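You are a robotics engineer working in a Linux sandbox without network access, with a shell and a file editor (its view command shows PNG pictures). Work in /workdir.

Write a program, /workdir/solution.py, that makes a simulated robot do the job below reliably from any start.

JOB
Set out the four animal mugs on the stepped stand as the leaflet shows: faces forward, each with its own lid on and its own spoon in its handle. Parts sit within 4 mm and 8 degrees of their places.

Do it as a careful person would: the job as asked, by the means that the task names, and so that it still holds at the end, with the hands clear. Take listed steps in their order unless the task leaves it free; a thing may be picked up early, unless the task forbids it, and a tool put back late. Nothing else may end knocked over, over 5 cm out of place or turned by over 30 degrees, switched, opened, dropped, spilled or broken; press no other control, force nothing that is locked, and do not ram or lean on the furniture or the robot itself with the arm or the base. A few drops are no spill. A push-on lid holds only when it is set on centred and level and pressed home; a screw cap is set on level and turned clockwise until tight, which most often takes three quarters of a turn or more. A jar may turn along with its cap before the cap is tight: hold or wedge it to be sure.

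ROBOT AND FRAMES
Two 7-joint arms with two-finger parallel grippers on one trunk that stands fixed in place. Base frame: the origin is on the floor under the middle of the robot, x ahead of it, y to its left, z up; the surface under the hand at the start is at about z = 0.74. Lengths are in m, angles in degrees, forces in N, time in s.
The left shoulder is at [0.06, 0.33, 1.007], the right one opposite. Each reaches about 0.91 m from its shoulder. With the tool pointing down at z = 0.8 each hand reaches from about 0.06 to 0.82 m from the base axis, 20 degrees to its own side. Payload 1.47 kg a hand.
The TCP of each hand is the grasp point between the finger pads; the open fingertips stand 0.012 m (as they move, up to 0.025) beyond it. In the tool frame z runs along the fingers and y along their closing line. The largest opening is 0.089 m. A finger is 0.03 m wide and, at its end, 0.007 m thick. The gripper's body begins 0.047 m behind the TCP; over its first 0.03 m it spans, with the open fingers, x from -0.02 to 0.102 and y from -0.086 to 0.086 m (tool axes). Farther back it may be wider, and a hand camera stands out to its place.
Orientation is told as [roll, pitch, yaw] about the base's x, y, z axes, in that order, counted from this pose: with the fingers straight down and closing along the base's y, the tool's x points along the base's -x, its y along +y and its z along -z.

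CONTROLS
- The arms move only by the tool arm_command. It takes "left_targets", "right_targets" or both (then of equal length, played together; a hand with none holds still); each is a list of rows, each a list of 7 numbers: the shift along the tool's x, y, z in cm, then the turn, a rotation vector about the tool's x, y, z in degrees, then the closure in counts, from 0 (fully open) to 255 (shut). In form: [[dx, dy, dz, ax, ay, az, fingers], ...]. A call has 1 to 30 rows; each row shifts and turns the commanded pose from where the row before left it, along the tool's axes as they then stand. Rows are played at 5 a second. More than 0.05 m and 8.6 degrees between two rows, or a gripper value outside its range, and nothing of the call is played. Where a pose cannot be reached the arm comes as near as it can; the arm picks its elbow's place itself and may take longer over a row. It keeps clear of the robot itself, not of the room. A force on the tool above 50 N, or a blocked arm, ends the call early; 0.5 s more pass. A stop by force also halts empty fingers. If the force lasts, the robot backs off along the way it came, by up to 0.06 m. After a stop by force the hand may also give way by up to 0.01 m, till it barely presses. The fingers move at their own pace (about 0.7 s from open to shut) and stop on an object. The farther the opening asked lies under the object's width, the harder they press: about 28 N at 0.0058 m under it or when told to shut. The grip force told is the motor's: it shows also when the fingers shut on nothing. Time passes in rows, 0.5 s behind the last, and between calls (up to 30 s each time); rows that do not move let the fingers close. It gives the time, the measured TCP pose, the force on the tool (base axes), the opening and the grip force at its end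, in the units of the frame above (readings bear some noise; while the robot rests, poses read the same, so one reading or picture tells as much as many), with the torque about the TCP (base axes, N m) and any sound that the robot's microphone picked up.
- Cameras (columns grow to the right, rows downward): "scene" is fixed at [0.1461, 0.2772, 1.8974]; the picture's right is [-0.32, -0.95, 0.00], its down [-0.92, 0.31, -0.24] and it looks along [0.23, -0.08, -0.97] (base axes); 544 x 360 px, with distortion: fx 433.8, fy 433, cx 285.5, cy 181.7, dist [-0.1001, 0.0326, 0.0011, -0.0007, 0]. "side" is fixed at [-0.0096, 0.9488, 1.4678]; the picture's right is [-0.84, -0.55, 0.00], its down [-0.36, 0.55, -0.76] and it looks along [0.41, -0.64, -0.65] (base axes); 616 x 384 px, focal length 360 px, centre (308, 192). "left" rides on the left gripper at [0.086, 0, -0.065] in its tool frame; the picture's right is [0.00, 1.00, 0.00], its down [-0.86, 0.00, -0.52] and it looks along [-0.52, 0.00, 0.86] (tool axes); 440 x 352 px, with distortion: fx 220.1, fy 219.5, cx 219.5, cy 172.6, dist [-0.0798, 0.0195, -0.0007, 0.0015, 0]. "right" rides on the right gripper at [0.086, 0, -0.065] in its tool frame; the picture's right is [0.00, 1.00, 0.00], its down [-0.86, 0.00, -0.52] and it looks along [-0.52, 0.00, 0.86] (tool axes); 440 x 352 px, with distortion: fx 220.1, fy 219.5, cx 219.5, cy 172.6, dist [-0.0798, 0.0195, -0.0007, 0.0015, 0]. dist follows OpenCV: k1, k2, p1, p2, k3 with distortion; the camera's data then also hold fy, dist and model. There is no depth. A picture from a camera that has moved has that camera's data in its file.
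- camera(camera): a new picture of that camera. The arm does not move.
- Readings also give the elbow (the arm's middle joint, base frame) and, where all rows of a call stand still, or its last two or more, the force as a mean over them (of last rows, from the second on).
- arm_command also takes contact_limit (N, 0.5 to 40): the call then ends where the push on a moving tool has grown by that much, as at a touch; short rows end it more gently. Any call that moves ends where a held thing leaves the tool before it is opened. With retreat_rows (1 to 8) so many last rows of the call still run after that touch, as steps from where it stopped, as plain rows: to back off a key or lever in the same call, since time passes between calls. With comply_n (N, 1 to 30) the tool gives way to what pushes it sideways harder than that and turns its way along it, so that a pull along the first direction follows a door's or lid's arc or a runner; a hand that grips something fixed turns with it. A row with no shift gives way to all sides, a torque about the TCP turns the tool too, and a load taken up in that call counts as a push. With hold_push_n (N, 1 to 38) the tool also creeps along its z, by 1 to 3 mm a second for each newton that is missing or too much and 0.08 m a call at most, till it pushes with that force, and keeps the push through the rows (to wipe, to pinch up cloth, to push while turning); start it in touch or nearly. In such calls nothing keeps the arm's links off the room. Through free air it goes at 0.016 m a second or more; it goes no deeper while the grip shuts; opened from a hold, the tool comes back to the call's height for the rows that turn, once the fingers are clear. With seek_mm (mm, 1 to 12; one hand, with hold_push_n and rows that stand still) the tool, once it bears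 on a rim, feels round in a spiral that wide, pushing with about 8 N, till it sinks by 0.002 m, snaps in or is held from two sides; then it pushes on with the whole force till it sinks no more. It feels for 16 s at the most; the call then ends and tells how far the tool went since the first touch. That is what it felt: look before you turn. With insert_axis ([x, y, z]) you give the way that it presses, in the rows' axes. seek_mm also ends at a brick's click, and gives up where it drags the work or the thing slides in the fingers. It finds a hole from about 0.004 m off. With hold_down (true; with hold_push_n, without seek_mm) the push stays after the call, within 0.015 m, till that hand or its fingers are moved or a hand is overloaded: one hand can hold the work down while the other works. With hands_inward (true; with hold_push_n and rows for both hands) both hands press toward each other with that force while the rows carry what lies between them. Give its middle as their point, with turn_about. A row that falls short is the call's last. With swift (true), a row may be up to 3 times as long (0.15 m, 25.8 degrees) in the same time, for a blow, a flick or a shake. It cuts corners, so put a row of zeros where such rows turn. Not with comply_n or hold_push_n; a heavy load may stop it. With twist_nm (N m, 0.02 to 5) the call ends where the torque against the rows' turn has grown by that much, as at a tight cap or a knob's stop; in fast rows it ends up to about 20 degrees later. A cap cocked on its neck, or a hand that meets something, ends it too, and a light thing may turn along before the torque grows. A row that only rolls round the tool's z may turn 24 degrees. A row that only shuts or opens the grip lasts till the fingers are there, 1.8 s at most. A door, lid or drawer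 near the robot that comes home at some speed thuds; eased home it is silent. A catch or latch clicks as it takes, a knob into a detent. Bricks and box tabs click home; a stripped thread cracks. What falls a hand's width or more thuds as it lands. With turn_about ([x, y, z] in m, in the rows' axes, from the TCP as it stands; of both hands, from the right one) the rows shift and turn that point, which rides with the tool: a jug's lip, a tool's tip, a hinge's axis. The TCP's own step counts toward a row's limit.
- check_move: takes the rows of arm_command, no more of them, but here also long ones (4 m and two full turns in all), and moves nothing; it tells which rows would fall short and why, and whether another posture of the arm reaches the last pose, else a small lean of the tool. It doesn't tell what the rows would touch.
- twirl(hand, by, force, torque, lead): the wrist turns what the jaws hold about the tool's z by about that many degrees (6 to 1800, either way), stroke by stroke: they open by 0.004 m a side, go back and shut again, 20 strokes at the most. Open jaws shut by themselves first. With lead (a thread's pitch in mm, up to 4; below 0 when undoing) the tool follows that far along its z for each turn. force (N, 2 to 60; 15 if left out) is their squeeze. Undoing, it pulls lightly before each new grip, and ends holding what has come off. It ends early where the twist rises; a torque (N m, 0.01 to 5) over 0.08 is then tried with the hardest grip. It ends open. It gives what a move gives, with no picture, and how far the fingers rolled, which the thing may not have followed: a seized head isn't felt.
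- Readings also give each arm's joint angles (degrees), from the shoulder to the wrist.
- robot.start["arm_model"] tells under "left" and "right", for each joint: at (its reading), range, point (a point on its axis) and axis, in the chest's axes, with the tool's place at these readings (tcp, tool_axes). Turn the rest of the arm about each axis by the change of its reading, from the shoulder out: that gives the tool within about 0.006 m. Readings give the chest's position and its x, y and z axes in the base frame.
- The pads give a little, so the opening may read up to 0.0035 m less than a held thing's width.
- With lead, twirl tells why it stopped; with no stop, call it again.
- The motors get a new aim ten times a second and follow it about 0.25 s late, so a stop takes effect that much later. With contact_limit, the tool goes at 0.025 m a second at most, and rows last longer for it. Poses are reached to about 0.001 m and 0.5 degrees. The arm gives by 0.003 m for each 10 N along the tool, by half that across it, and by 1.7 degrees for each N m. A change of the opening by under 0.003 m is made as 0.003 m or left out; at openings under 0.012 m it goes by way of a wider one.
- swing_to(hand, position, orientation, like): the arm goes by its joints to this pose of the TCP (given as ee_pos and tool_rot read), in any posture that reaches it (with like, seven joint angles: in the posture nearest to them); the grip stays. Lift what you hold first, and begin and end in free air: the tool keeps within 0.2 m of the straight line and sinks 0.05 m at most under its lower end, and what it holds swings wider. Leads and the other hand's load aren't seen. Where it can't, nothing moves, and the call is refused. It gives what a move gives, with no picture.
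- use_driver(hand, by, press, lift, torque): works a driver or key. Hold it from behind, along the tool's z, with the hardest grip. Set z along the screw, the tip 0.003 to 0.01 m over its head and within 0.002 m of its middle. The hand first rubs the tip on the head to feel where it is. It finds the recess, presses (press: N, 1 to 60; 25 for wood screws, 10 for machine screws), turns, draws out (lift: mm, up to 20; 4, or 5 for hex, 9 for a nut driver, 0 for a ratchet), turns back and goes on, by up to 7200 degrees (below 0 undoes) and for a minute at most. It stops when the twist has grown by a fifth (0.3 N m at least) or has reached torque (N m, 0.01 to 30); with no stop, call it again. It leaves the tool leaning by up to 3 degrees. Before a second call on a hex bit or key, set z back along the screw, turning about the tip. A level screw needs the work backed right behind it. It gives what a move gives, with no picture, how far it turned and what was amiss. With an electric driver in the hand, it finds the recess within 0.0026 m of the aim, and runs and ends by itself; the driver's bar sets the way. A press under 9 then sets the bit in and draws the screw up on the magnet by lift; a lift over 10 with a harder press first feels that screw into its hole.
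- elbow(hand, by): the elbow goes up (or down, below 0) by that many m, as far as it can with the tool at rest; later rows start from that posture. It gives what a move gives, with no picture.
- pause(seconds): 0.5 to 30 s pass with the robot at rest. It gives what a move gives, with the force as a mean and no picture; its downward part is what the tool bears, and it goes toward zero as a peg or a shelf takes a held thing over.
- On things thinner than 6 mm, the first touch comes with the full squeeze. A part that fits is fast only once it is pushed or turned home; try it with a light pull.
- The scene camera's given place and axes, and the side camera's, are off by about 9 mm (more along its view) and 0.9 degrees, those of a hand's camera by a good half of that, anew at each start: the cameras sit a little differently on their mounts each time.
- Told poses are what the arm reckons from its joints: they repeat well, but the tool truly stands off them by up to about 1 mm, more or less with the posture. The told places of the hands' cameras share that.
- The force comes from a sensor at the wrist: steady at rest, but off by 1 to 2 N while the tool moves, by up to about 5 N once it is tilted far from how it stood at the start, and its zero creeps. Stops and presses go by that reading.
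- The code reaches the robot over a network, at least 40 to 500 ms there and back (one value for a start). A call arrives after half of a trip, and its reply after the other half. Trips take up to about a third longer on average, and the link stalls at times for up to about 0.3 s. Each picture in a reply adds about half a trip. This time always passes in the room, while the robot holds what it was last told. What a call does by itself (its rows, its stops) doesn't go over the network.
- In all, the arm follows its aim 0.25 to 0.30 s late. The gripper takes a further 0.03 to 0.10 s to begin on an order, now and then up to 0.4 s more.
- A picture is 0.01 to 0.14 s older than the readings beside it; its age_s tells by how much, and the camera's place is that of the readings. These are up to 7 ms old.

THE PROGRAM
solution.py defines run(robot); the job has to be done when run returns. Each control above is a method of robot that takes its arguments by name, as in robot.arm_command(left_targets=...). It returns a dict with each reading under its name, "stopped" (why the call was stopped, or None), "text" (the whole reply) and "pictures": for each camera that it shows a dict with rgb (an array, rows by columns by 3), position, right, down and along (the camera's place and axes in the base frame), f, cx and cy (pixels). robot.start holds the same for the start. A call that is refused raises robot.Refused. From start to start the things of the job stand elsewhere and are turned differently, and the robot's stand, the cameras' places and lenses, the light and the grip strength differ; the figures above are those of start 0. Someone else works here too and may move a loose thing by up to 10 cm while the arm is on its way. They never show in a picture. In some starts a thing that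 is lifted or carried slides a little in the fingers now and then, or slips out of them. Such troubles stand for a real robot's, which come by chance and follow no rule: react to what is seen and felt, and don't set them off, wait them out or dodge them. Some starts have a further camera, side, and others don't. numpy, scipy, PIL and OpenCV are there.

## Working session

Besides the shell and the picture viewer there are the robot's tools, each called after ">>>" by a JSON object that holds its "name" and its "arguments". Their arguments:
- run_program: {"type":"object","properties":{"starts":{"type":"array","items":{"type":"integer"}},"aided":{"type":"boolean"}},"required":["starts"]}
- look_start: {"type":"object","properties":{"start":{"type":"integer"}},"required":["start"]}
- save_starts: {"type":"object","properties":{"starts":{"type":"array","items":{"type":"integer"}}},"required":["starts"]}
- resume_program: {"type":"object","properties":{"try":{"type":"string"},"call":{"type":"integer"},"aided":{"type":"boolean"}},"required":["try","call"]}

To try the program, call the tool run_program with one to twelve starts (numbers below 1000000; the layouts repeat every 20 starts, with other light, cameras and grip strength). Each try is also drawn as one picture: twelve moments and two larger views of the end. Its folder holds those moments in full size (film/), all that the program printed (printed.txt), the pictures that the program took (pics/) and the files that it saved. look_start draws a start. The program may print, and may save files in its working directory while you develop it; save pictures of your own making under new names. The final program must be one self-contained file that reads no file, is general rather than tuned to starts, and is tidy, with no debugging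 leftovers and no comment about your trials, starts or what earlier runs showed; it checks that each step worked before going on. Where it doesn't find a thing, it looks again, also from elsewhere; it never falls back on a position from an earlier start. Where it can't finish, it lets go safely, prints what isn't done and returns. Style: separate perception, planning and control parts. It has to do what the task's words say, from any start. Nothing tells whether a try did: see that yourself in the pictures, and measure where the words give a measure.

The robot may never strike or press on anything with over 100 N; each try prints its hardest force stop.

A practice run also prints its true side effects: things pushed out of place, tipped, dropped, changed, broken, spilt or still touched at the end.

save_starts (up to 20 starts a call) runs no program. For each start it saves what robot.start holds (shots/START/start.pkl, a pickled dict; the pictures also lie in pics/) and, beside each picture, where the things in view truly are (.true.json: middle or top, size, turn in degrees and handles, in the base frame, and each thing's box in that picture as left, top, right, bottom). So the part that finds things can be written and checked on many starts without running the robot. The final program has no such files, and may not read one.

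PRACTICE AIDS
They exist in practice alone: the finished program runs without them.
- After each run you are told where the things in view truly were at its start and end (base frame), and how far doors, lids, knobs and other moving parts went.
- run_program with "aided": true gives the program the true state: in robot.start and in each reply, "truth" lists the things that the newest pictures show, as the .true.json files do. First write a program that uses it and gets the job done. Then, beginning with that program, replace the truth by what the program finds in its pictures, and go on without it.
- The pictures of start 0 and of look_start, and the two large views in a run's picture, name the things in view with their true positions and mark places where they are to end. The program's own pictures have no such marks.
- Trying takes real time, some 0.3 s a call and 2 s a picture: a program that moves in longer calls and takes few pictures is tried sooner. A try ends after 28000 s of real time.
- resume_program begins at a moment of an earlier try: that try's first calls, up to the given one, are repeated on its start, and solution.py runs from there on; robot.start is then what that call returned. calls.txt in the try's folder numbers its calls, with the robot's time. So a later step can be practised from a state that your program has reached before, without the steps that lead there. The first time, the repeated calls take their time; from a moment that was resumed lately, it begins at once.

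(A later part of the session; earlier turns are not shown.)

>>> {"name": "run_program", "arguments": {"starts": [346,353,350,335,336,337,338,339,340,341,342,366], "aided": true}}

```text
start 346: the program ran to its end; ended at 648 s after 420 calls; force stops 0; side effects: none; picture: runs/024_start346/film.png
truly, at the start (base frame, m): stepped mug stand middle [0.562, 0.244, 0.773], turned -11.0 degrees; bunny mug middle [0.381, 0.515, 0.776], turned -110.0 degrees; bunny lid middle [0.497, -0.113, 0.762], turned -130.0 degrees; pink china spoon middle [0.649, -0.028, 0.803], turned -99.0 degrees; frog mug middle [0.656, 0.609, 0.776], turned -148.0 degrees; frog lid middle [0.371, 0.031, 0.758], turned -89.0 degrees; green china spoon middle [0.633, -0.131, 0.803], turned -99.0 degrees; fox mug middle [0.53, 0.547, 0.776], turned -85.0 degrees; fox lid middle [0.376, -0.085, 0.758], turned -69.0 degrees; orange china spoon middle [0.641, -0.079, 0.803], turned -99.0 degrees; koala mug middle [0.445, 0.712, 0.776], turned -36.0 degrees; koala lid middle [0.541, 0.024, 0.758], turned -98.0 degrees; grey china spoon middle [0.658, 0.023, 0.803], turned -99.0 degrees; spoon block middle [0.647, -0.054, 0.758], turned -99.0 degrees
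truly, at the end (base frame, m): stepped mug stand middle [0.562, 0.244, 0.773], turned -11.0 degrees; bunny mug middle [0.497, 0.318, 0.838], turned -11.0 degrees; bunny lid middle [0.481, 0.321, 0.889], turned -11.0 degrees; pink china spoon middle [0.543, 0.308, 0.877], turned -11.0 degrees; frog mug middle [0.65, 0.288, 0.838], turned -11.0 degrees; frog lid middle [0.634, 0.291, 0.885], turned -12.0 degrees; green china spoon middle [0.697, 0.279, 0.877], turned -11.0 degrees; fox mug middle [0.476, 0.204, 0.8], turned -11.0 degrees; fox lid middle [0.46, 0.207, 0.847], turned -10.0 degrees; orange china spoon middle [0.521, 0.195, 0.839], turned -12.0 degrees; koala mug middle [0.628, 0.174, 0.8], turned -10.0 degrees; koala lid middle [0.611, 0.177, 0.847], turned -10.0 degrees; grey china spoon middle [0.674, 0.166, 0.839], turned -11.0 degrees; red glass pane middle [0.455, -0.675, 0.794], turned -90.0 degrees; red glass pane middle [0.455, -0.595, 0.794], turned -90.0 degrees; red glass pane middle [0.455, -0.755, 0.794], turned -90.0 degrees
All parts are in their places.

start 353: the program ran to its end; ended at 689 s after 460 calls; force stops 0; side effects: none; picture: runs/024_start353/film.png
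truly, at the start (base frame, m): stepped mug stand middle [0.461, 0.162, 0.773], turned 5.0 degrees; bunny mug middle [0.382, 0.485, 0.776], turned -103.0 degrees; bunny lid middle [0.432, -0.278, 0.762], turned -4.0 degrees; pink china spoon middle [0.57, -0.121, 0.803], turned -97.0 degrees; frog mug middle [0.533, 0.581, 0.776], turned 126.0 degrees; frog lid middle [0.317, -0.037, 0.758], turned -89.0 degrees; green china spoon middle [0.557, -0.224, 0.803], turned -97.0 degrees; fox mug middle [0.532, 0.421, 0.776], turned 88.0 degrees; fox lid middle [0.38, -0.165, 0.758], turned -86.0 degrees; orange china spoon middle [0.564, -0.173, 0.803], turned -97.0 degrees; koala mug middle [0.385, 0.662, 0.776], turned 132.0 degrees; koala lid middle [0.449, -0.058, 0.758], turned 108.0 degrees; grey china spoon middle [0.576, -0.069, 0.803], turned -97.0 degrees; spoon block middle [0.568, -0.147, 0.758], turned -97.0 degrees
truly, at the end (base frame, m): stepped mug stand middle [0.461, 0.162, 0.773], turned 5.0 degrees; bunny mug middle [0.379, 0.216, 0.838], turned 4.0 degrees; bunny lid middle [0.361, 0.214, 0.889], turned 5.0 degrees; pink china spoon middle [0.426, 0.219, 0.877], turned 4.0 degrees; frog mug middle [0.534, 0.228, 0.838], turned 4.0 degrees; frog lid middle [0.517, 0.227, 0.885], turned 3.0 degrees; green china spoon middle [0.581, 0.232, 0.877], turned 4.0 degrees; fox mug middle [0.389, 0.1, 0.8], turned 5.0 degrees; fox lid middle [0.372, 0.1, 0.847], turned 4.0 degrees; orange china spoon middle [0.436, 0.104, 0.839], turned 5.0 degrees; koala mug middle [0.543, 0.113, 0.8], turned 5.0 degrees; koala lid middle [0.526, 0.112, 0.847], turned 5.0 degrees; grey china spoon middle [0.589, 0.117, 0.839], turned 5.0 degrees; red glass pane middle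 [0.405, -0.695, 0.794], turned -90.0 degrees; red glass pane middle [0.405, -0.775, 0.794], turned -90.0 degrees; red glass pane middle [0.405, -0.855, 0.794], turned -90.0 degrees
All parts are in their places.

start 350: the program ran to its end; ended at 723 s after 485 calls; force stops 0; side effects: none; picture: runs/024_start350/film.png
truly, at the start (base frame, m): stepped mug stand middle [0.558, 0.202, 0.773], turned -92.0 degrees; bunny mug middle [0.754, 0.369, 0.776], turned 10.0 degrees; bunny lid middle [0.601, -0.122, 0.762], turned -91.0 degrees; pink china spoon middle [0.722, -0.087, 0.803], turned -74.0 degrees; frog mug middle [0.791, 0.542, 0.776], turned 55.0 degrees; frog lid middle [0.522, -0.013, 0.758], turned 179.0 degrees; green china spoon middle [0.75, -0.187, 0.803], turned -74.0 degrees; fox mug middle [0.613, 0.684, 0.776], turned 110.0 degrees; fox lid middle [0.491, -0.131, 0.758], turned -111.0 degrees; orange china spoon middle [0.736, -0.137, 0.803], turned -74.0 degrees; koala mug middle [0.546, 0.544, 0.776], turned 171.0 degrees; koala lid middle [0.519, -0.271, 0.758], turned 113.0 degrees; grey china spoon middle [0.708, -0.037, 0.803], turned -74.0 degrees
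truly, at the end (base frame, m): stepped mug stand middle [0.558, 0.202, 0.773], turned -92.0 degrees; bunny mug middle [0.62, 0.276, 0.838], turned -93.0 degrees; bunny lid middle [0.621, 0.293, 0.889], turned -92.0 degrees; pink china spoon middle [0.618, 0.23, 0.877], turned -92.0 degrees; frog mug middle [0.617, 0.123, 0.838], turned -92.0 degrees; frog lid middle [0.617, 0.14, 0.885], turned -93.0 degrees; green china spoon middle [0.615, 0.077, 0.877], turned -93.0 degrees; fox mug middle [0.506, 0.281, 0.8], turned -92.0 degrees; fox lid middle [0.507, 0.298, 0.847], turned -92.0 degrees; orange china spoon middle [0.505, 0.235, 0.839], turned -92.0 degrees; koala mug middle [0.501, 0.126, 0.8], turned -92.0 degrees; koala lid middle [0.501, 0.145, 0.847], turned -92.0 degrees; grey china spoon middle [0.5, 0.08, 0.839], turned -92.0 degrees
All parts are in their places.

start 335: the program ran to its end; ended at 704 s after 443 calls; force stops 0; side effects: none; picture: runs/024_start335/film.png
truly, at the start (base frame, m): stepped mug stand middle [0.429, 0.178, 0.773], turned -7.0 degrees; bunny mug middle [0.315, 0.397, 0.776], turned -124.0 degrees; bunny lid middle [0.305, -0.311, 0.762], turned 85.0 degrees; pink china spoon middle [0.473, -0.098, 0.803], turned -88.0 degrees; frog mug middle [0.434, 0.596, 0.776], turned -100.0 degrees; frog lid middle [0.589, -0.133, 0.758], turned 111.0 degrees; green china spoon middle [0.477, -0.202, 0.803], turned -88.0 degrees; fox mug middle [0.506, 0.387, 0.776], turned -175.0 degrees; fox lid middle [0.37, -0.141, 0.758], turned 30.0 degrees; orange china spoon middle [0.475, -0.15, 0.803], turned -88.0 degrees; koala mug middle [0.293, 0.602, 0.776], turned 109.0 degrees; koala lid middle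 [0.281, -0.02, 0.758], turned 177.0 degrees; grey china spoon middle [0.472, -0.046, 0.803], turned -88.0 degrees; spoon block middle [0.476, -0.124, 0.758], turned -88.0 degrees; mug display leaflet middle [0.711, 0.174, 0.873], turned -92.0 degrees
truly, at the end (base frame, m): stepped mug stand middle [0.429, 0.178, 0.773], turned -7.0 degrees; bunny mug middle [0.359, 0.246, 0.838], turned -8.0 degrees; bunny lid middle [0.341, 0.248, 0.889], turned -8.0 degrees; pink china spoon middle [0.405, 0.24, 0.877], turned -7.0 degrees; frog mug middle [0.513, 0.228, 0.838], turned -7.0 degrees; frog lid middle [0.495, 0.23, 0.885], turned -8.0 degrees; green china spoon middle [0.559, 0.223, 0.877], turned -6.0 degrees; fox mug middle [0.345, 0.132, 0.8], turned -7.0 degrees; fox lid middle [0.328, 0.134, 0.847], turned -7.0 degrees; orange china spoon middle [0.391, 0.126, 0.839], turned -8.0 degrees; koala mug middle [0.499, 0.113, 0.8], turned -7.0 degrees; koala lid middle [0.483, 0.115, 0.847], turned -7.0 degrees; grey china spoon middle [0.545, 0.108, 0.839], turned -7.0 degrees; red glass pane middle [0.355, -0.695, 0.794], turned -90.0 degrees; red glass pane middle [0.355, -0.775, 0.794], turned -90.0 degrees; teal glass pane middle [0.455, -0.695, 0.794], turned -90.0 degrees
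All parts are in their places.

start 336: the program ran to its end; ended at 1287 s after 763 calls; force stops 0; side effects: none; picture: runs/024_start336/film.png
truly, at the start (base frame, m): stepped mug stand middle [0.401, 0.299, 0.773], turned -80.0 degrees; bunny mug middle [0.608, 0.572, 0.776], turned -175.0 degrees; bunny lid middle [0.446, -0.076, 0.762], turned -76.0 degrees; pink china spoon middle [0.609, 0.099, 0.803], turned -100.0 degrees; frog mug middle [0.515, 0.735, 0.776], turned 31.0 degrees; frog lid middle [0.408, 0.058, 0.758], turned -10.0 degrees; green china spoon middle [0.591, -0.003, 0.803], turned -100.0 degrees; fox mug middle [0.634, 0.359, 0.776], turned -18.0 degrees; fox lid middle [0.32, -0.094, 0.758], turned -79.0 degrees; orange china spoon middle [0.6, 0.048, 0.803], turned -100.0 degrees; koala mug middle [0.384, 0.581, 0.776], turned 151.0 degrees; koala lid middle [0.432, -0.203, 0.758], turned 18.0 degrees; grey china spoon middle [0.618, 0.15, 0.803], turned -100.0 degrees; spoon block middle [0.606, 0.073, 0.758], turned -100.0 degrees
truly, at the end (base frame, m): stepped mug stand middle [0.401, 0.299, 0.773], turned -80.0 degrees; bunny mug middle [0.447, 0.386, 0.838], turned -80.0 degrees; bunny lid middle [0.444, 0.404, 0.889], turned -81.0 degrees; pink china spoon middle [0.455, 0.341, 0.877], turned -81.0 degrees; frog mug middle [0.473, 0.232, 0.838], turned -81.0 degrees; frog lid middle [0.471, 0.25, 0.885], turned -83.0 degrees; green china spoon middle [0.481, 0.185, 0.877], turned -82.0 degrees; fox mug middle [0.334, 0.367, 0.8], turned -80.0 degrees; fox lid middle [0.331, 0.385, 0.847], turned -81.0 degrees; orange china spoon middle [0.341, 0.321, 0.839], turned -80.0 degrees; koala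 mug middle [0.36, 0.214, 0.8], turned -81.0 degrees; koala lid middle [0.357, 0.232, 0.847], turned -81.0 degrees; grey china spoon middle [0.366, 0.168, 0.839], turned -81.0 degrees; red glass pane middle [0.405, -0.675, 0.794], turned -90.0 degrees; red glass pane middle [0.405, -0.595, 0.794], turned -90.0 degrees; teal glass pane middle [0.505, -0.595, 0.794], turned -90.0 degrees
All parts are in their places.

start 337: the program ran to its end; ended at 680 s after 443 calls; force stops 0; side effects: none; picture: runs/024_start337/film.png
truly, at the start (base frame, m): stepped mug stand middle [0.485, 0.21, 0.773], turned -90.0 degrees; bunny mug middle [0.392, 0.476, 0.776], turned -20.0 degrees; bunny lid middle [0.491, -0.144, 0.762], turned -101.0 degrees; pink china spoon middle [0.584, -0.066, 0.803], turned -88.0 degrees; frog mug middle [0.632, 0.674, 0.776], turned 73.0 degrees; frog lid middle [0.515, -0.302, 0.758], turned -109.0 degrees; green china spoon middle [0.588, -0.17, 0.803], turned -88.0 degrees; fox mug middle [0.549, 0.492, 0.776], turned -123.0 degrees; fox lid middle [0.384, -0.268, 0.758], turned -126.0 degrees; orange china spoon middle [0.586, -0.118, 0.803], turned -88.0 degrees; koala mug middle [0.431, 0.639, 0.776], turned -50.0 degrees; koala lid middle [0.474, -0.029, 0.758], turned -77.0 degrees; grey china spoon middle [0.583, -0.014, 0.803], turned -88.0 degrees; spoon block middle [0.587, -0.092, 0.758], turned -88.0 degrees; mug display leaflet middle [0.767, 0.2, 0.873], turned -85.0 degrees
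truly, at the end (base frame, m): stepped mug stand middle [0.485, 0.21, 0.773], turned -90.0 degrees; bunny mug middle [0.545, 0.286, 0.838], turned -90.0 degrees; bunny lid middle [0.545, 0.304, 0.889], turned -90.0 degrees; pink china spoon middle [0.545, 0.239, 0.877], turned -91.0 degrees; frog mug middle [0.545, 0.132, 0.838], turned -90.0 degrees; frog lid middle [0.545, 0.151, 0.885], turned -91.0 degrees; green china spoon middle [0.545, 0.085, 0.877], turned -90.0 degrees; fox mug middle [0.43, 0.288, 0.8], turned -90.0 degrees; fox lid middle [0.431, 0.306, 0.847], turned -90.0 degrees; orange china spoon middle [0.43, 0.242, 0.839], turned -90.0 degrees; koala mug middle [0.43, 0.133, 0.8], turned -90.0 degrees; koala lid middle [0.431, 0.151, 0.847], turned -90.0 degrees; grey china spoon middle [0.43, 0.086, 0.839], turned -90.0 degrees; red glass pane middle [0.455, -0.645, 0.794], turned -90.0 degrees; red glass pane middle [0.455, -0.725, 0.794], turned -90.0 degrees; red glass pane middle [0.455, -0.805, 0.794], turned -90.0 degrees
All parts are in their places.

start 338: the program ran to its end; ended at 689 s after 476 calls; force stops 0; side effects: none; picture: runs/024_start338/film.png
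truly, at the start (base frame, m): stepped mug stand middle [0.38, 0.202, 0.773], turned -87.0 degrees; bunny mug middle [0.316, 0.457, 0.776], turned -99.0 degrees; bunny lid middle [0.577, 0.252, 0.762], turned -3.0 degrees; pink china spoon middle [0.449, -0.058, 0.803], turned -78.0 degrees; frog mug middle [0.53, 0.625, 0.776], turned -155.0 degrees; frog lid middle [0.282, -0.245, 0.758], turned 52.0 degrees; green china spoon middle [0.471, -0.16, 0.803], turned -78.0 degrees; fox mug middle [0.452, 0.473, 0.776], turned -146.0 degrees; fox lid middle [0.572, -0.167, 0.758], turned 112.0 degrees; orange china spoon middle [0.46, -0.109, 0.803], turned -78.0 degrees; koala mug middle [0.305, 0.658, 0.776], turned 121.0 degrees; koala lid middle [0.307, -0.058, 0.758], turned 67.0 degrees; grey china spoon middle [0.438, -0.007, 0.803], turned -78.0 degrees; spoon block middle [0.456, -0.083, 0.758], turned -78.0 degrees; mug display leaflet middle [0.758, 0.202, 0.873], turned -95.0 degrees
truly, at the end (base frame, m): stepped mug stand middle [0.38, 0.202, 0.773], turned -87.0 degrees; bunny mug middle [0.436, 0.283, 0.838], turned -87.0 degrees; bunny lid middle [0.435, 0.3, 0.889], turned -87.0 degrees; pink china spoon middle [0.438, 0.237, 0.877], turned -87.0 degrees; frog mug middle [0.445, 0.128, 0.838], turned -88.0 degrees; frog lid middle [0.444, 0.146, 0.885], turned -89.0 degrees; green china spoon middle [0.446, 0.082, 0.877], turned -88.0 degrees; fox mug middle [0.322, 0.278, 0.8], turned -87.0 degrees; fox lid middle [0.321, 0.295, 0.847], turned -86.0 degrees; orange china spoon middle [0.324, 0.231, 0.839], turned -87.0 degrees; koala mug middle [0.331, 0.122, 0.8], turned -87.0 degrees; koala lid middle [0.33, 0.14, 0.847], turned -88.0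 degrees; grey china spoon middle [0.333, 0.075, 0.839], turned -87.0 degrees; red glass pane middle [0.355, -0.645, 0.794], turned -90.0 degrees; red glass pane middle [0.355, -0.725, 0.794], turned -90.0 degrees; red glass pane middle [0.355, -0.805, 0.794], turned -90.0 degrees
All parts are in their places.

start 339: the program ran to its end; ended at 739 s after 448 calls; force stops 0; side effects: none; picture: runs/024_start339/film.png
truly, at the start (base frame, m): stepped mug stand middle [0.397, 0.163, 0.773], turned -89.0 degrees; bunny mug middle [0.379, 0.442, 0.776], turned 69.0 degrees; bunny lid middle [0.433, -0.221, 0.762], turned -104.0 degrees; pink china spoon middle [0.559, -0.023, 0.803], turned -89.0 degrees; frog mug middle [0.465, 0.603, 0.776], turned -50.0 degrees; frog lid middle [0.326, -0.06, 0.758], turned -111.0 degrees; green china spoon middle [0.561, -0.127, 0.803], turned -89.0 degrees; fox mug middle [0.555, 0.435, 0.776], turned -44.0 degrees; fox lid middle [0.322, -0.202, 0.758], turned 99.0 degrees; orange china spoon middle [0.56, -0.075, 0.803], turned -89.0 degrees; koala mug middle [0.319, 0.597, 0.776], turned 84.0 degrees; koala lid middle [0.463, -0.102, 0.758], turned -73.0 degrees; grey china spoon middle [0.558, 0.029, 0.803], turned -89.0 degrees; spoon block middle [0.561, -0.049, 0.758], turned -89.0 degrees; mug display leaflet middle [0.74, -0.026, 0.873], turned -89.0 degrees
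truly, at the end (base frame, m): stepped mug stand middle [0.397, 0.163, 0.773], turned -89.0 degrees; bunny mug middle [0.457, 0.24, 0.838], turned -90.0 degrees; bunny lid middle [0.456, 0.258, 0.889], turned -90.0 degrees; pink china spoon middle [0.457, 0.194, 0.877], turned -90.0 degrees; frog mug middle [0.458, 0.085, 0.838], turned -90.0 degrees; frog lid middle [0.459, 0.103, 0.885], turned -92.0 degrees; green china spoon middle [0.458, 0.038, 0.877], turned -90.0 degrees; fox mug middle [0.341, 0.239, 0.8], turned -90.0 degrees; fox lid middle [0.342, 0.257, 0.847], turned -90.0 degrees; orange china spoon middle [0.341, 0.192, 0.839], turned -90.0 degrees; koala mug middle [0.342, 0.084, 0.8], turned -90.0 degrees; koala lid middle [0.342, 0.102, 0.847], turned -90.0 degrees; grey china spoon middle [0.343, 0.037, 0.839], turned -90.0 degrees; red glass pane middle [0.405, -0.695, 0.794], turned -90.0 degrees; red glass pane middle [0.405, -0.775, 0.794], turned -90.0 degrees; red glass pane middle [0.405, -0.855, 0.794], turned -90.0 degrees
All parts are in their places.

start 340: the program ran to its end; ended at 645 s after 430 calls; force stops 0; side effects: none; picture: runs/024_start340/film.png
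truly, at the start (base frame, m): stepped mug stand middle [0.39, 0.209, 0.773], turned -89.0 degrees; bunny mug middle [0.286, 0.487, 0.776], turned -118.0 degrees; bunny lid middle [0.303, -0.253, 0.762], turned 124.0 degrees; pink china spoon middle [0.489, -0.064, 0.803], turned -90.0 degrees; frog mug middle [0.587, 0.589, 0.776], turned 134.0 degrees; frog lid middle [0.262, -0.033, 0.758], turned -83.0 degrees; green china spoon middle [0.489, -0.168, 0.803], turned -90.0 degrees; fox mug middle [0.445, 0.481, 0.776], turned -123.0 degrees; fox lid middle [0.387, -0.134, 0.758], turned -82.0 degrees; orange china spoon middle [0.489, -0.116, 0.803], turned -90.0 degrees; koala mug middle [0.334, 0.696, 0.776], turned -18.0 degrees; koala lid middle [0.655, -0.025, 0.758], turned -176.0 degrees; grey china spoon middle [0.489, -0.012, 0.803], turned -90.0 degrees; spoon block middle [0.49, -0.09, 0.758], turned -90.0 degrees; mug display leaflet middle [0.734, 0.259, 0.873], turned -84.0 degrees
truly, at the end (base frame, m): stepped mug stand middle [0.39, 0.209, 0.773], turned -89.0 degrees; bunny mug middle [0.449, 0.287, 0.838], turned -89.0 degrees; bunny lid middle [0.449, 0.304, 0.889], turned -89.0 degrees; pink china spoon middle [0.45, 0.241, 0.877], turned -90.0 degrees; frog mug middle [0.451, 0.133, 0.838], turned -89.0 degrees; frog lid middle [0.45, 0.151, 0.885], turned -90.0 degrees; green china spoon middle [0.451, 0.087, 0.877], turned -89.0 degrees; fox mug middle [0.333, 0.286, 0.8], turned -89.0 degrees; fox lid middle [0.333, 0.304, 0.847], turned -90.0 degrees; orange china spoon middle [0.334, 0.24, 0.839], turned -89.0 degrees; koala mug middle [0.336, 0.131, 0.8], turned -89.0 degrees; koala lid middle [0.336, 0.148, 0.847], turned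 -89.0 degrees; grey china spoon middle [0.337, 0.084, 0.839], turned -89.0 degrees; red glass pane middle [0.355, -0.645, 0.794], turned -90.0 degrees; red glass pane middle [0.355, -0.725, 0.794], turned -90.0 degrees; pane rack middle [0.405, -0.725, 0.751], turned -90.0 degrees
All parts are in their places.

start 341: the program ran to its end; ended at 743 s after 483 calls; force stops 0; side effects: none; picture: runs/024_start341/film.png
truly, at the start (base frame, m): stepped mug stand middle [0.403, 0.19, 0.773], turned 4.0 degrees; bunny mug middle [0.291, 0.486, 0.776], turned -119.0 degrees; bunny lid middle [0.393, -0.208, 0.762], turned 0.0 degrees; pink china spoon middle [0.488, -0.04, 0.803], turned -93.0 degrees; frog mug middle [0.511, 0.625, 0.776], turned -161.0 degrees; frog lid middle [0.267, -0.025, 0.758], turned -90.0 degrees; green china spoon middle [0.483, -0.144, 0.803], turned -93.0 degrees; fox mug middle [0.547, 0.44, 0.776], turned 109.0 degrees; fox lid middle [0.579, -0.038, 0.758], turned -3.0 degrees; orange china spoon middle [0.485, -0.092, 0.803], turned -93.0 degrees; koala mug middle [0.315, 0.669, 0.776], turned -174.0 degrees; koala lid middle [0.386, -0.018, 0.758], turned -90.0 degrees; grey china spoon middle [0.491, 0.012, 0.803], turned -93.0 degrees; spoon block middle [0.488, -0.066, 0.758], turned -93.0 degrees; mug display leaflet middle [0.737, 0.11, 0.873], turned -90.0 degrees
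truly, at the end (base frame, m): stepped mug stand middle [0.403, 0.19, 0.773], turned 4.0 degrees; bunny mug middle [0.321, 0.244, 0.838], turned 6.0 degrees; bunny lid middle [0.304, 0.243, 0.889], turned 5.0 degrees; pink china spoon middle [0.367, 0.249, 0.877], turned 5.0 degrees; frog mug middle [0.474, 0.256, 0.838], turned 5.0 degrees; frog lid middle [0.457, 0.254, 0.885], turned 4.0 degrees; green china spoon middle [0.52, 0.26, 0.877], turned 4.0 degrees; fox mug middle [0.33, 0.128, 0.8], turned 4.0 degrees; fox lid middle [0.312, 0.128, 0.847], turned 3.0 degrees; orange china spoon middle [0.376, 0.131, 0.839], turned 4.0 degrees; koala mug middle [0.485, 0.141, 0.8], turned 4.0 degrees; koala lid middle [0.467, 0.141, 0.847], turned 4.0 degrees; grey china spoon middle [0.531, 0.145, 0.839], turned 4.0 degrees; red glass pane middle [0.355, -0.645, 0.794], turned -90.0 degrees; red glass pane middle [0.355, -0.725, 0.794], turned -90.0 degrees; red glass pane middle [0.355, -0.805, 0.794], turned -90.0 degrees
All parts are in their places.

start 342: the program ran to its end; ended at 1063 s after 599 calls; force stops 0; side effects: none; picture: runs/024_start342/film.png
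truly, at the start (base frame, m): stepped mug stand middle [0.377, 0.2, 0.773], turned -92.0 degrees; bunny mug middle [0.307, 0.455, 0.776], turned -7.0 degrees; bunny lid middle [0.403, -0.236, 0.762], turned -95.0 degrees; pink china spoon middle [0.546, -0.092, 0.803], turned -82.0 degrees; frog mug middle [0.455, 0.688, 0.776], turned -66.0 degrees; frog lid middle [0.28, -0.033, 0.758], turned -92.0 degrees; green china spoon middle [0.56, -0.195, 0.803], turned -82.0 degrees; fox mug middle [0.452, 0.469, 0.776], turned -110.0 degrees; fox lid middle [0.39, -0.125, 0.758], turned -117.0 degrees; orange china spoon middle [0.553, -0.144, 0.803], turned -82.0 degrees; koala mug middle [0.301, 0.628, 0.776], turned 108.0 degrees; koala lid middle [0.581, 0.08, 0.758], turned -161.0 degrees; grey china spoon middle [0.539, -0.041, 0.803], turned -82.0 degrees; spoon block middle [0.551, -0.118, 0.758], turned -82.0 degrees
truly, at the end (base frame, m): stepped mug stand middle [0.377, 0.2, 0.773], turned -92.0 degrees; bunny mug middle [0.44, 0.275, 0.838], turned -92.0 degrees; bunny lid middle [0.441, 0.293, 0.889], turned -92.0 degrees; pink china spoon middle [0.438, 0.228, 0.877], turned -92.0 degrees; frog mug middle [0.621, 0.508, 0.769], turned -106.0 degrees; frog lid middle [0.28, -0.033, 0.758], turned -92.0 degrees; green china spoon middle [0.557, -0.196, 0.803], turned -81.0 degrees; fox mug middle [0.324, 0.279, 0.8], turned -93.0 degrees; fox lid middle [0.325, 0.296, 0.847], turned -93.0 degrees; orange china spoon middle [0.321, 0.233, 0.839], turned -92.0 degrees; koala mug middle [0.321, 0.123, 0.8], turned -92.0 degrees; koala lid middle [0.322, 0.141, 0.847], turned -93.0 degrees; grey china spoon middle [0.319, 0.077, 0.839], turned -93.0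 degrees; red glass pane middle [0.355, -0.645, 0.794], turned -90.0 degrees; red glass pane middle [0.355, -0.725, 0.794], turned -90.0 degrees; red glass pane middle [0.355, -0.805, 0.794], turned -90.0 degrees
Not in place: the frog mug (not found)
Not in place: the frog lid (not set out)
Not in place: the frog spoon (not set out)

start 366: the program ran to its end; ended at 673 s after 437 calls; force stops 0; side effects: none; picture: runs/024_start366/film.png
truly, at the start (base frame, m): stepped mug stand middle [0.562, 0.244, 0.773], turned -11.0 degrees; bunny mug middle [0.381, 0.515, 0.776], turned -110.0 degrees; bunny lid middle [0.497, -0.113, 0.762], turned -130.0 degrees; pink china spoon middle [0.649, -0.028, 0.803], turned -99.0 degrees; frog mug middle [0.656, 0.609, 0.776], turned -148.0 degrees; frog lid middle [0.371, 0.031, 0.758], turned -89.0 degrees; green china spoon middle [0.633, -0.13, 0.803], turned -99.0 degrees; fox mug middle [0.529, 0.547, 0.776], turned -85.0 degrees; fox lid middle [0.376, -0.085, 0.758], turned -69.0 degrees; orange china spoon middle [0.641, -0.079, 0.803], turned -99.0 degrees; koala mug middle [0.444, 0.713, 0.776], turned -36.0 degrees; koala lid middle [0.541, 0.024, 0.758], turned -98.0 degrees; grey china spoon middle [0.658, 0.024, 0.803], turned -99.0 degrees; spoon block middle [0.647, -0.054, 0.758], turned -99.0 degrees
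truly, at the end (base frame, m): stepped mug stand middle [0.562, 0.244, 0.773], turned -11.0 degrees; bunny mug middle [0.498, 0.318, 0.838], turned -12.0 degrees; bunny lid middle [0.481, 0.321, 0.889], turned -12.0 degrees; pink china spoon middle [0.543, 0.308, 0.877], turned -12.0 degrees; frog mug middle [0.65, 0.288, 0.838], turned -11.0 degrees; frog lid middle [0.634, 0.292, 0.885], turned -12.0 degrees; green china spoon middle [0.695, 0.279, 0.877], turned -11.0 degrees; fox mug middle [0.476, 0.204, 0.8], turned -11.0 degrees; fox lid middle [0.459, 0.208, 0.847], turned -12.0 degrees; orange china spoon middle [0.521, 0.195, 0.839], turned -11.0 degrees; koala mug middle [0.628, 0.175, 0.8], turned -10.0 degrees; koala lid middle [0.611, 0.178, 0.847], turned -9.0 degrees; grey china spoon middle [0.675, 0.168, 0.839], turned -11.0 degrees; red glass pane middle [0.455, -0.675, 0.794], turned -90.0 degrees; red glass pane middle [0.455, -0.595, 0.794], turned -90.0 degrees; red glass pane middle [0.455, -0.755, 0.794], turned -90.0 degrees
All parts are in their places.
```

```bash
cd /workdir && python odd.py 024 | cut -c1-170; sed -n '/^frog mug/,/^bunny mug/p' runs/024_start342/dev.txt | cut -c1-200 | head -40
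```

```text
== runs/024_start335
  TRUE worst: []
== runs/024_start336
 STOP 81 frog_mug:move/set_down stopped in row 2 (left hand): the held thing left the tool; the commanded pose is now the measured one
 SETBACK move n86 p19: the frog mug is not where it was
 n95 p21 measure frog mug ok m0.55 d[-1.4 -1.4 -0.2] err[ -0.5 0.6 -0. -16.5]
 n95 p21 FIND_AGAIN frog mug d[-1.4 -1.4 -0. -0. -0. -0.2] err[ -0.5 0.6 -0. -16.5]
 n98 p22 measure frog mug ok m0.53 d[ 0.2 -0.1 -0.3] err[ -0.4 0.5 -0. -16.8]
 n101 p23 measure frog mug ok m0.48 d[-0.1 -0.4 -0.7] err[ -0.6 0.1 -0. -17.5]
 n108 p24 held frog mug m0.49 d[-0.1 -0.1 -0. 0.1 0.2 -0.1] togoal[ 0.2 0.1 29.4 0.1 0.2 0.1] err[ -0.6 -0.2 0.4 -17.4]
 n112 p25 held frog mug m0.48 d[ 0.3 0.1 0.1 0. -0.1 -0.4] togoal[ 0.2 0.3 0.6 0.1 0.1 -0.3] err[ 0.3 -0.7 0.6 -17.7]
 n116 p26 measure frog mug ok m0.55 d[-0.4 0.3 0.7] err[ -0. -0.3 0. -17.1]
 n206 p46 measure frog mug ok m0.39 d[0.6 0.1 0. ] err[ 0.4 -0.4 0. -17.1]
 n342 p73 base frog mug d[ 2.4 -0.9 -0. ] err[ 2.3 -1.8 0. -17.1]
 n342 p73 BELIES frog mug FAIL m0.04 err[ 2.3 -1.8 0. -17.1]
 SETBACK move n355 p75: the frog mug is not where it was
 n364 p77 shows frog mug ok m0.27 g0.61 err[ 2.3 -1.8 0. -17.1]
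 n364 p77 FIND_AGAIN frog mug d[-0. -0. 0. 0. 0. -0.] err[ 2.3 -1.8 0. -17.1]
 n382 p81 base frog mug d[ 0.8 -1.1 -0. ] err[ 2.7 -3.1 0. -17.1]
 n382 p81 BELIES frog mug FAIL m0.05 err[ 2.7 -3.1 0. -17.1]
 SETBACK move n395 p83: the frog mug is not where it was
 n404 p85 shows frog mug ok m0.27 g0.61 err[ 2.7 -3.1 0. -17.1]
 n404 p85 FIND_AGAIN frog mug d[-0. -0. 0. 0. -0. 0.] err[ 2.7 -3.1 0. -17.1]
 n425 p89 base frog mug d[1.9 0.2 0. ] err[ 4.6 -3.4 0. -17.1]
 n425 p89 BELIES frog mug FAIL m-0.01 err[ 4.6 -3.4 0. -17.1]
 SETBACK move n438 p91: the frog mug is not where it was
 n447 p93 shows frog mug ok m0.28 g0.62 err[ 4.6 -3.4 0. -17.1]
 n447 p93 FIND_AGAIN frog mug d[0. 0. 0. 0. 0. 0.] err[ 4.6 -3.4 0. -17.1]
 n485 p101 BELIES frog mug FAIL m0.05 err[ 5.2 -3.8 0. -17.1]
 SETBACK study n485 p101: the frog mug is not where it was
 n492 p103 shows frog mug ok m0.26 g0.60 err[ 5.2 -3.8 0. -17.1]
 n492 p103 FIND_AGAIN frog mug d[-0. 0. 0. -0. -0. 0.] err[ 5.2 -3.8 0. -17.1]
 n495 p104 BELIES frog lid FAIL m0.13 err[ 5.4 -2.1 0. 0.3]
 SETBACK study n495 p104: the frog lid is not where it was
 n502 p106 FIND_AGAIN frog lid d[-5.7 1.8 0. 0. 0. 1.3] err[-0.3 -0.4 0. 1.6]
 n604 p129 measure frog mug ok m0.51 d[-5.7 2. -0.3] err[ 0.1 -0.4 0. -17.3]
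 n607 p130 measure frog mug ok m0.54 d[ 0.1 -0.2 12.4] err[ 0.1 -0.7 0. -5. ]
 SETBACK move n609 p130: the fingers did not come around the frog mug
 n647 p138 measure frog mug ok m0.59 d[-3.3 -0.1 -0. ] err[-4.1 -0.5 0. 0.2]
 n654 p140 measure frog mug ok m0.64 d[-5.1 0.9 0. ] err[-9.2 0.4 0. 0.2]
 n661 p142 measure frog mug ok m0.64 d[-0.1 0. -0. ] err[-9.3 0.4 0. 0.2]
 SETBACK move n679 p145: the frog lid does not go into its seat
 n698 p149 FIND_AGAIN frog mug d[ 9.7 -0.7 -0. -0. -0. -0. ] err[ 0.4 -0.2 0. 0.2]
  TRUE worst: []
== runs/024_start337
  TRUE worst: []
== runs/024_start338
  glare [0.0, 0.1]
 STOP 99 bunny_mug:move/reach_for stopped in row 2 (left hand): the force on the tool changed by as much as was asked; the commanded pose now lies on the row's line, as f
 n101 p24 measure bunny mug FAIL m0.09 d[0. 0. 0.] err[-54.1 47.9 -0. 5.9]
 SETBACK move n103 p24: the bunny mug is not where it was
 n112 p26 measure bunny mug FAIL m0.07 d[0. 0. 0.] err[-54.1 47.9 -0. 5.9]
 n112 p26 FIND_AGAIN bunny mug d[ 50.2 -53.7 0. 0. 0. -5.4] err[ 1.4 -0.3 -0. 0.6]
 STOP 142 koala_mug:move/set_down stopped in row 3 (left hand): the held thing left the tool; the commanded pose is now the measured one
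 SETBACK move n147 p33: the koala mug is not where it was
 n155 p35 measure koala mug FAIL m0.04 d[-0. 0. -0.] err[ 21.6 -20. 0. -9.4]
 n155 p35 FIND_AGAIN koala mug d[-26. 17.9 -0. 0. 0. 9.3] err[-1.1 1.8 -0. -0.2]
 n241 p53 marks bunny lid [0.45, 0.42]
  TRUE worst: []
== runs/024_start339
 n117 p28 measure koala mug FAIL m0.01 d[-0. 0. 0.] err[92. 13.9 -0. -2.3]
 SETBACK move n117 p28: the koala mug is not where it was
 n125 p30 measure koala mug FAIL m0.01 d[-0. 0. 0.] err[92. 13.9 -0. -2.3]
 n125 p30 FIND_AGAIN koala mug d[-92. -16.3 0. -0. 0. 2.6] err[-0.6 1.3 0. 0.2]
  TRUE worst: []
== runs/024_start340
 n40 p9 find_missing(10) still missing: ['koala spoon']
  TRUE worst: []
== runs/024_start341
 n76 p18 measure frog mug FAIL m0.02 d[0. 0. 0.] err[ 37.1 -67.1 -0. -1.6]
 SETBACK move n76 p18: the frog mug is not where it was
 n84 p20 measure frog mug FAIL m0.03 d[0. 0. 0.] err[ 37.1 -67.1 -0. -1.6]
 n84 p20 FIND_AGAIN frog mug d[-37.9 65.9 0. 0. -0. 1.8] err[ 1. -0.2 -0. 0.2]
 STOP 259 koala_lid:move/lift stopped in row 4 (right hand): the held thing left the tool; the commanded pose is now the measured one
 SETBACK move n264 p58: the koala lid is not where it was
 n274 p60 FIND_AGAIN koala lid d[ 0.1 -0.4 0. -0. -0. -1.1] err[-0. 0.3 0. -0.2]
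 n466 p102 BELIES bunny mug FAIL m0.13 err[ 0.2 -0.5 0. -0.2]
 SETBACK move n466 p102: the bunny mug is not where it was
 n473 p104 FIND_AGAIN bunny mug d[-0. -0. 0. 0. -0. -0.] err[ 0.2 -0.5 0. -0.2]
  TRUE worst: []
== runs/024_start342
  glare [0.1, 0.02]
 STOP 82 frog_mug:move/set_down stopped (left hand): the held thing left the tool; the commanded pose is now the measured one
 SETBACK move n87 p19: the frog mug is not where it was
 n96 p21 measure frog mug FAIL m0.07 d[0. 0. 0.] err[-123.2 -221.2 28. 39.7] TILT91
 n96 p21 find_missing(2) still missing: ['frog mug']
 n99 p22 find_missing(3) still missing: ['frog mug']
 n102 p23 find_missing(4) still missing: ['frog mug']
 n142 p33 find_missing(14) still missing: ['frog mug']
 n165 p37 measure frog mug FAIL m0.21 d[ 0.2 -0.1 0. ] err[ 413.9 -112.5 90. 46.1] TILT91
 n165 p37 FIND_AGAIN frog mug d[ 482.4 -259.6 62. 0. 0. 6.3] err[ 413.7 -112.6 90. 46.1] TILT91
 n169 p38 measure frog mug FAIL m0.04 d[-0.8 -0.2 -0. ] err[ 413.3 -113.3 90. 46.1] TILT91
 SETBACK move n169 p38: the frog mug is not where it was
 n181 p40 measure frog mug FAIL m0.16 d[0.9 0.9 0. ] err[ 413.3 -112. 90. 46.1] TILT91
 n181 p40 FIND_AGAIN frog mug d[ 4.8 -88.5 -38. 0. 0. 71.6] err[ 480.4 -171.2 52. 117.7] TILT91
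 n184 p41 measure frog mug FAIL m0.11 d[0. 0.8 0. ] err[ 479.7 -171.6 52. 117.7] TILT91
 SETBACK move n184 p41: the frog mug is not where it was
 n193 p43 measure frog mug FAIL m0.13 d[-0.3 -0.5 0. ] err[ 480.2 -171.6 52. 117.7] TILT91
 n193 p43 FIND_AGAIN frog mug d[ 75.7 -38.7 38. -0. 0. 102.7] err[ 478.7 -86.6 90. -139.6] TILT91
 n197 p44 measure frog mug FAIL m0.06 d[0.1 0.1 0. ] err[ 478.7 -86.7 90. -139.6] TILT91
 SETBACK move n197 p44: the frog mug is not where it was
 n205 p46 measure frog mug FAIL m0.08 d[-0.2 -0.1 0. ] err[ 478.8 -86.5 90. -139.6] TILT91
 n205 p46 find_missing(2) still missing: ['frog mug']
 n208 p47 find_missing(3) still missing: ['frog mug']
 n211 p48 find_missing(4) still missing: ['frog mug']
 n248 p58 find_missing(14) still missing: ['frog mug']
 n271 p62 find_missing(18) still missing: ['frog mug']
 n291 p66 find_missing(22) still missing: ['frog mug']
 n310 p70 find_missing(26) still missing: ['frog mug']
 n310 p70 FIND_AGAIN frog mug NOT FOUND
 n345 p78 held koala mug m0.65 d[-2.9 -0.1 -7.2 0. 3.4 0.3] togoal[-4.1 -1.2 23.2 -0.2 3.4 0.2] err[-2.7 -0.8 4.2 -0.3] TILT4
PRINT Not in place: the frog mug (not found)
PRINT Not in place: the frog lid (not set out)
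PRINT Not in place: the frog spoon (not set out)
  TRUE worst: ['frog mug [-393.3  177.3  -90.   -14. ]', 'frog lid [ 631.5 -178.7  -37.    14. ]', 'frog spoon [647.9 132.5  16.   25. ]']
== runs/024_start346
  TRUE worst: []
== runs/024_start350
 n176 p41 measure frog lid FAIL m0.02 d[0. 0. 0.] err[53.9 6.7 0. -1.4]
 SETBACK move n178 p41: the frog lid is not where it was
 n186 p43 measure frog lid FAIL m-0.00 d[0. 0. 0.] err[53.9 6.7 0. -1.4]
 n186 p43 FIND_AGAIN frog lid d[ -53.5 -8. -0. -0. -0. -177.9] err[ 0.2 0. 0. -179.4]
  TRUE worst: []
== runs/024_start353
  glare [0.0, 0.04]
 STOP 127 koala_mug:move/lift stopped in row 5 (left hand): the held thing left the tool; the commanded pose is now the measured one
 SETBACK move n132 p30: the koala mug is not where it was
 n140 p32 FIND_AGAIN koala mug d[-6.5 -3.6 0. -0. 0. -2.4] err[-0.2 0.3 -0. -0.4]
 REFUSED 335 frog_spoon:move/set_down it found no way there; nothing moved
  TRUE worst: []
== runs/024_start366
 n78 p19 measure frog mug FAIL m0.07 d[-0. 0. 0.] err[60.6 27.7 0. 6.5]
 SETBACK move n80 p19: the frog mug is not where it was
 n90 p21 measure frog mug FAIL m0.09 d[-0. 0. 0.] err[60.6 27.7 0. 6.5]
 n90 p21 FIND_AGAIN frog mug d[-63.4 -20.8 -0. 0. -0. -6.1] err[-0. -0.1 0. 0.4]
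  TRUE worst: []
frog mug left grasp[  0.   0. 180.] cost1.0 t 138.5
  n75 p18 measure frog mug ok m0.64 d[-1.2  0.5  0.5] err[-0.3 -0.5 -0.  -0.3]
  n78 p19 measure frog mug ok m0.70 d[-0.2 -0.1 -0. ] err[-0.5 -0.5 -0.  -0.3]
  STOP 82 frog_mug:move/set_down stopped (left hand): the held thing left the tool; the commanded pose is now the measured one
  SETBACK move n87 p19: the frog mug is not where it was
  n96 p21 measure frog mug FAIL m0.07 d[0. 0. 0.] err[-123.2 -221.2   28.    39.7] TILT91
  n96 p21 choose frog mug [0.84, 0.69, 0.68] none
  n96 p21 find_missing(2) still missing: ['frog mug']
  n99 p22 choose frog mug [0.73, 0.57, 0.55] none
  n99 p22 find_missing(3) still missing: ['frog mug']
  n102 p23 choose frog mug [0.71, 0.58, 0.56] none
  n102 p23 find_missing(4) still missing: ['frog mug']
  n142 p33 choose frog mug [0.71, 0.68, 0.64] none
  n142 p33 find_missing(14) still missing: ['frog mug']
  n165 p37 choose frog mug [0.73, 0.69, 0.65] m0.21
  n165 p37 find_missing(18) still missing: []
  n165 p37 measure stand ok m0.82 d[0.2 0.  0. ] err[ 1.1 -0.3  0.   0.4]
  n165 p37 measure frog mug FAIL m0.21 d[ 0.2 -0.1  0. ] err[ 413.9 -112.5   90.    46.1] TILT91
  n165 p37 choose frog mug [0.73, 0.69, 0.65] m0.21
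  n165 p37 find_missing(18) still missing: []
  n165 p37 FIND_AGAIN frog mug d[ 482.4 -259.6   62.     0.     0.     6.3] err[ 413.7 -112.6   90.    46.1] TILT91
frog mug left grasp[  0.   0. 180.] cost1.0 t 319.1
  n169 p38 measure stand ok m0.81 d[-0.6 -0.6 -0. ] err[ 0.5 -1.  -0.   0.4]
  n169 p38 measure frog mug FAIL m0.04 d[-0.8 -0.2 -0. ] err[ 413.3 -113.3   90.    46.1] TILT91
  SETBACK move n169 p38: the frog mug is not where it was
  n181 p40 measure stand ok m0.85 d[0.3 1.3 0. ] err[0.8 0.3 0.  0.4]
  n181 p40 measure frog mug FAIL m0.16 d[0.9 0.9 0. ] err[ 413.3 -112.    90.    46.1] TILT91
  n181 p40 choose frog mug [0.63, 0.6, 0.6] m0.21
  n181 p40 find_missing(2) still missing: []
  n181 p40 FIND_AGAIN frog mug d[  4.8 -88.5 -38.    0.    0.   71.6] err[ 480.4 -171.2   52.   117.7] TILT91
frog mug right grasp[  0.   0. 180.] cost0.0 t 364.2
  n184 p41 measure stand ok m0.78 d[-0.8 -0.1  0. ] err[0.  0.2 0.  0.4]
  n184 p41 measure frog mug FAIL m0.11 d[0.  0.8 0. ] err[ 479.7 -171.6   52.   117.7] TILT91
  SETBACK move n184 p41: the frog mug is not where it was
  n193 p43 measure stand ok m0.84 d[ 0.5 -0.2  0. ] err[0.5 0.  0.  0.4]
  n193 p43 measure frog mug FAIL m0.13 d[-0.3 -0.5  0. ] err[ 480.2 -171.6   52.   117.7] TILT91
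  n193 p43 choose frog mug [0.65, 0.64, 0.62] m0.25
  n193 p43 find_missing(2) still missing: []
  n193 p43 FIND_AGAIN frog mug d[ 75.7 -38.7  38.   -0.    0.  102.7] err[ 478.7  -86.6   90.  -139.6] TILT91
frog mug right grasp[  0.   0. 180.] cost0.5 t 388.2
```

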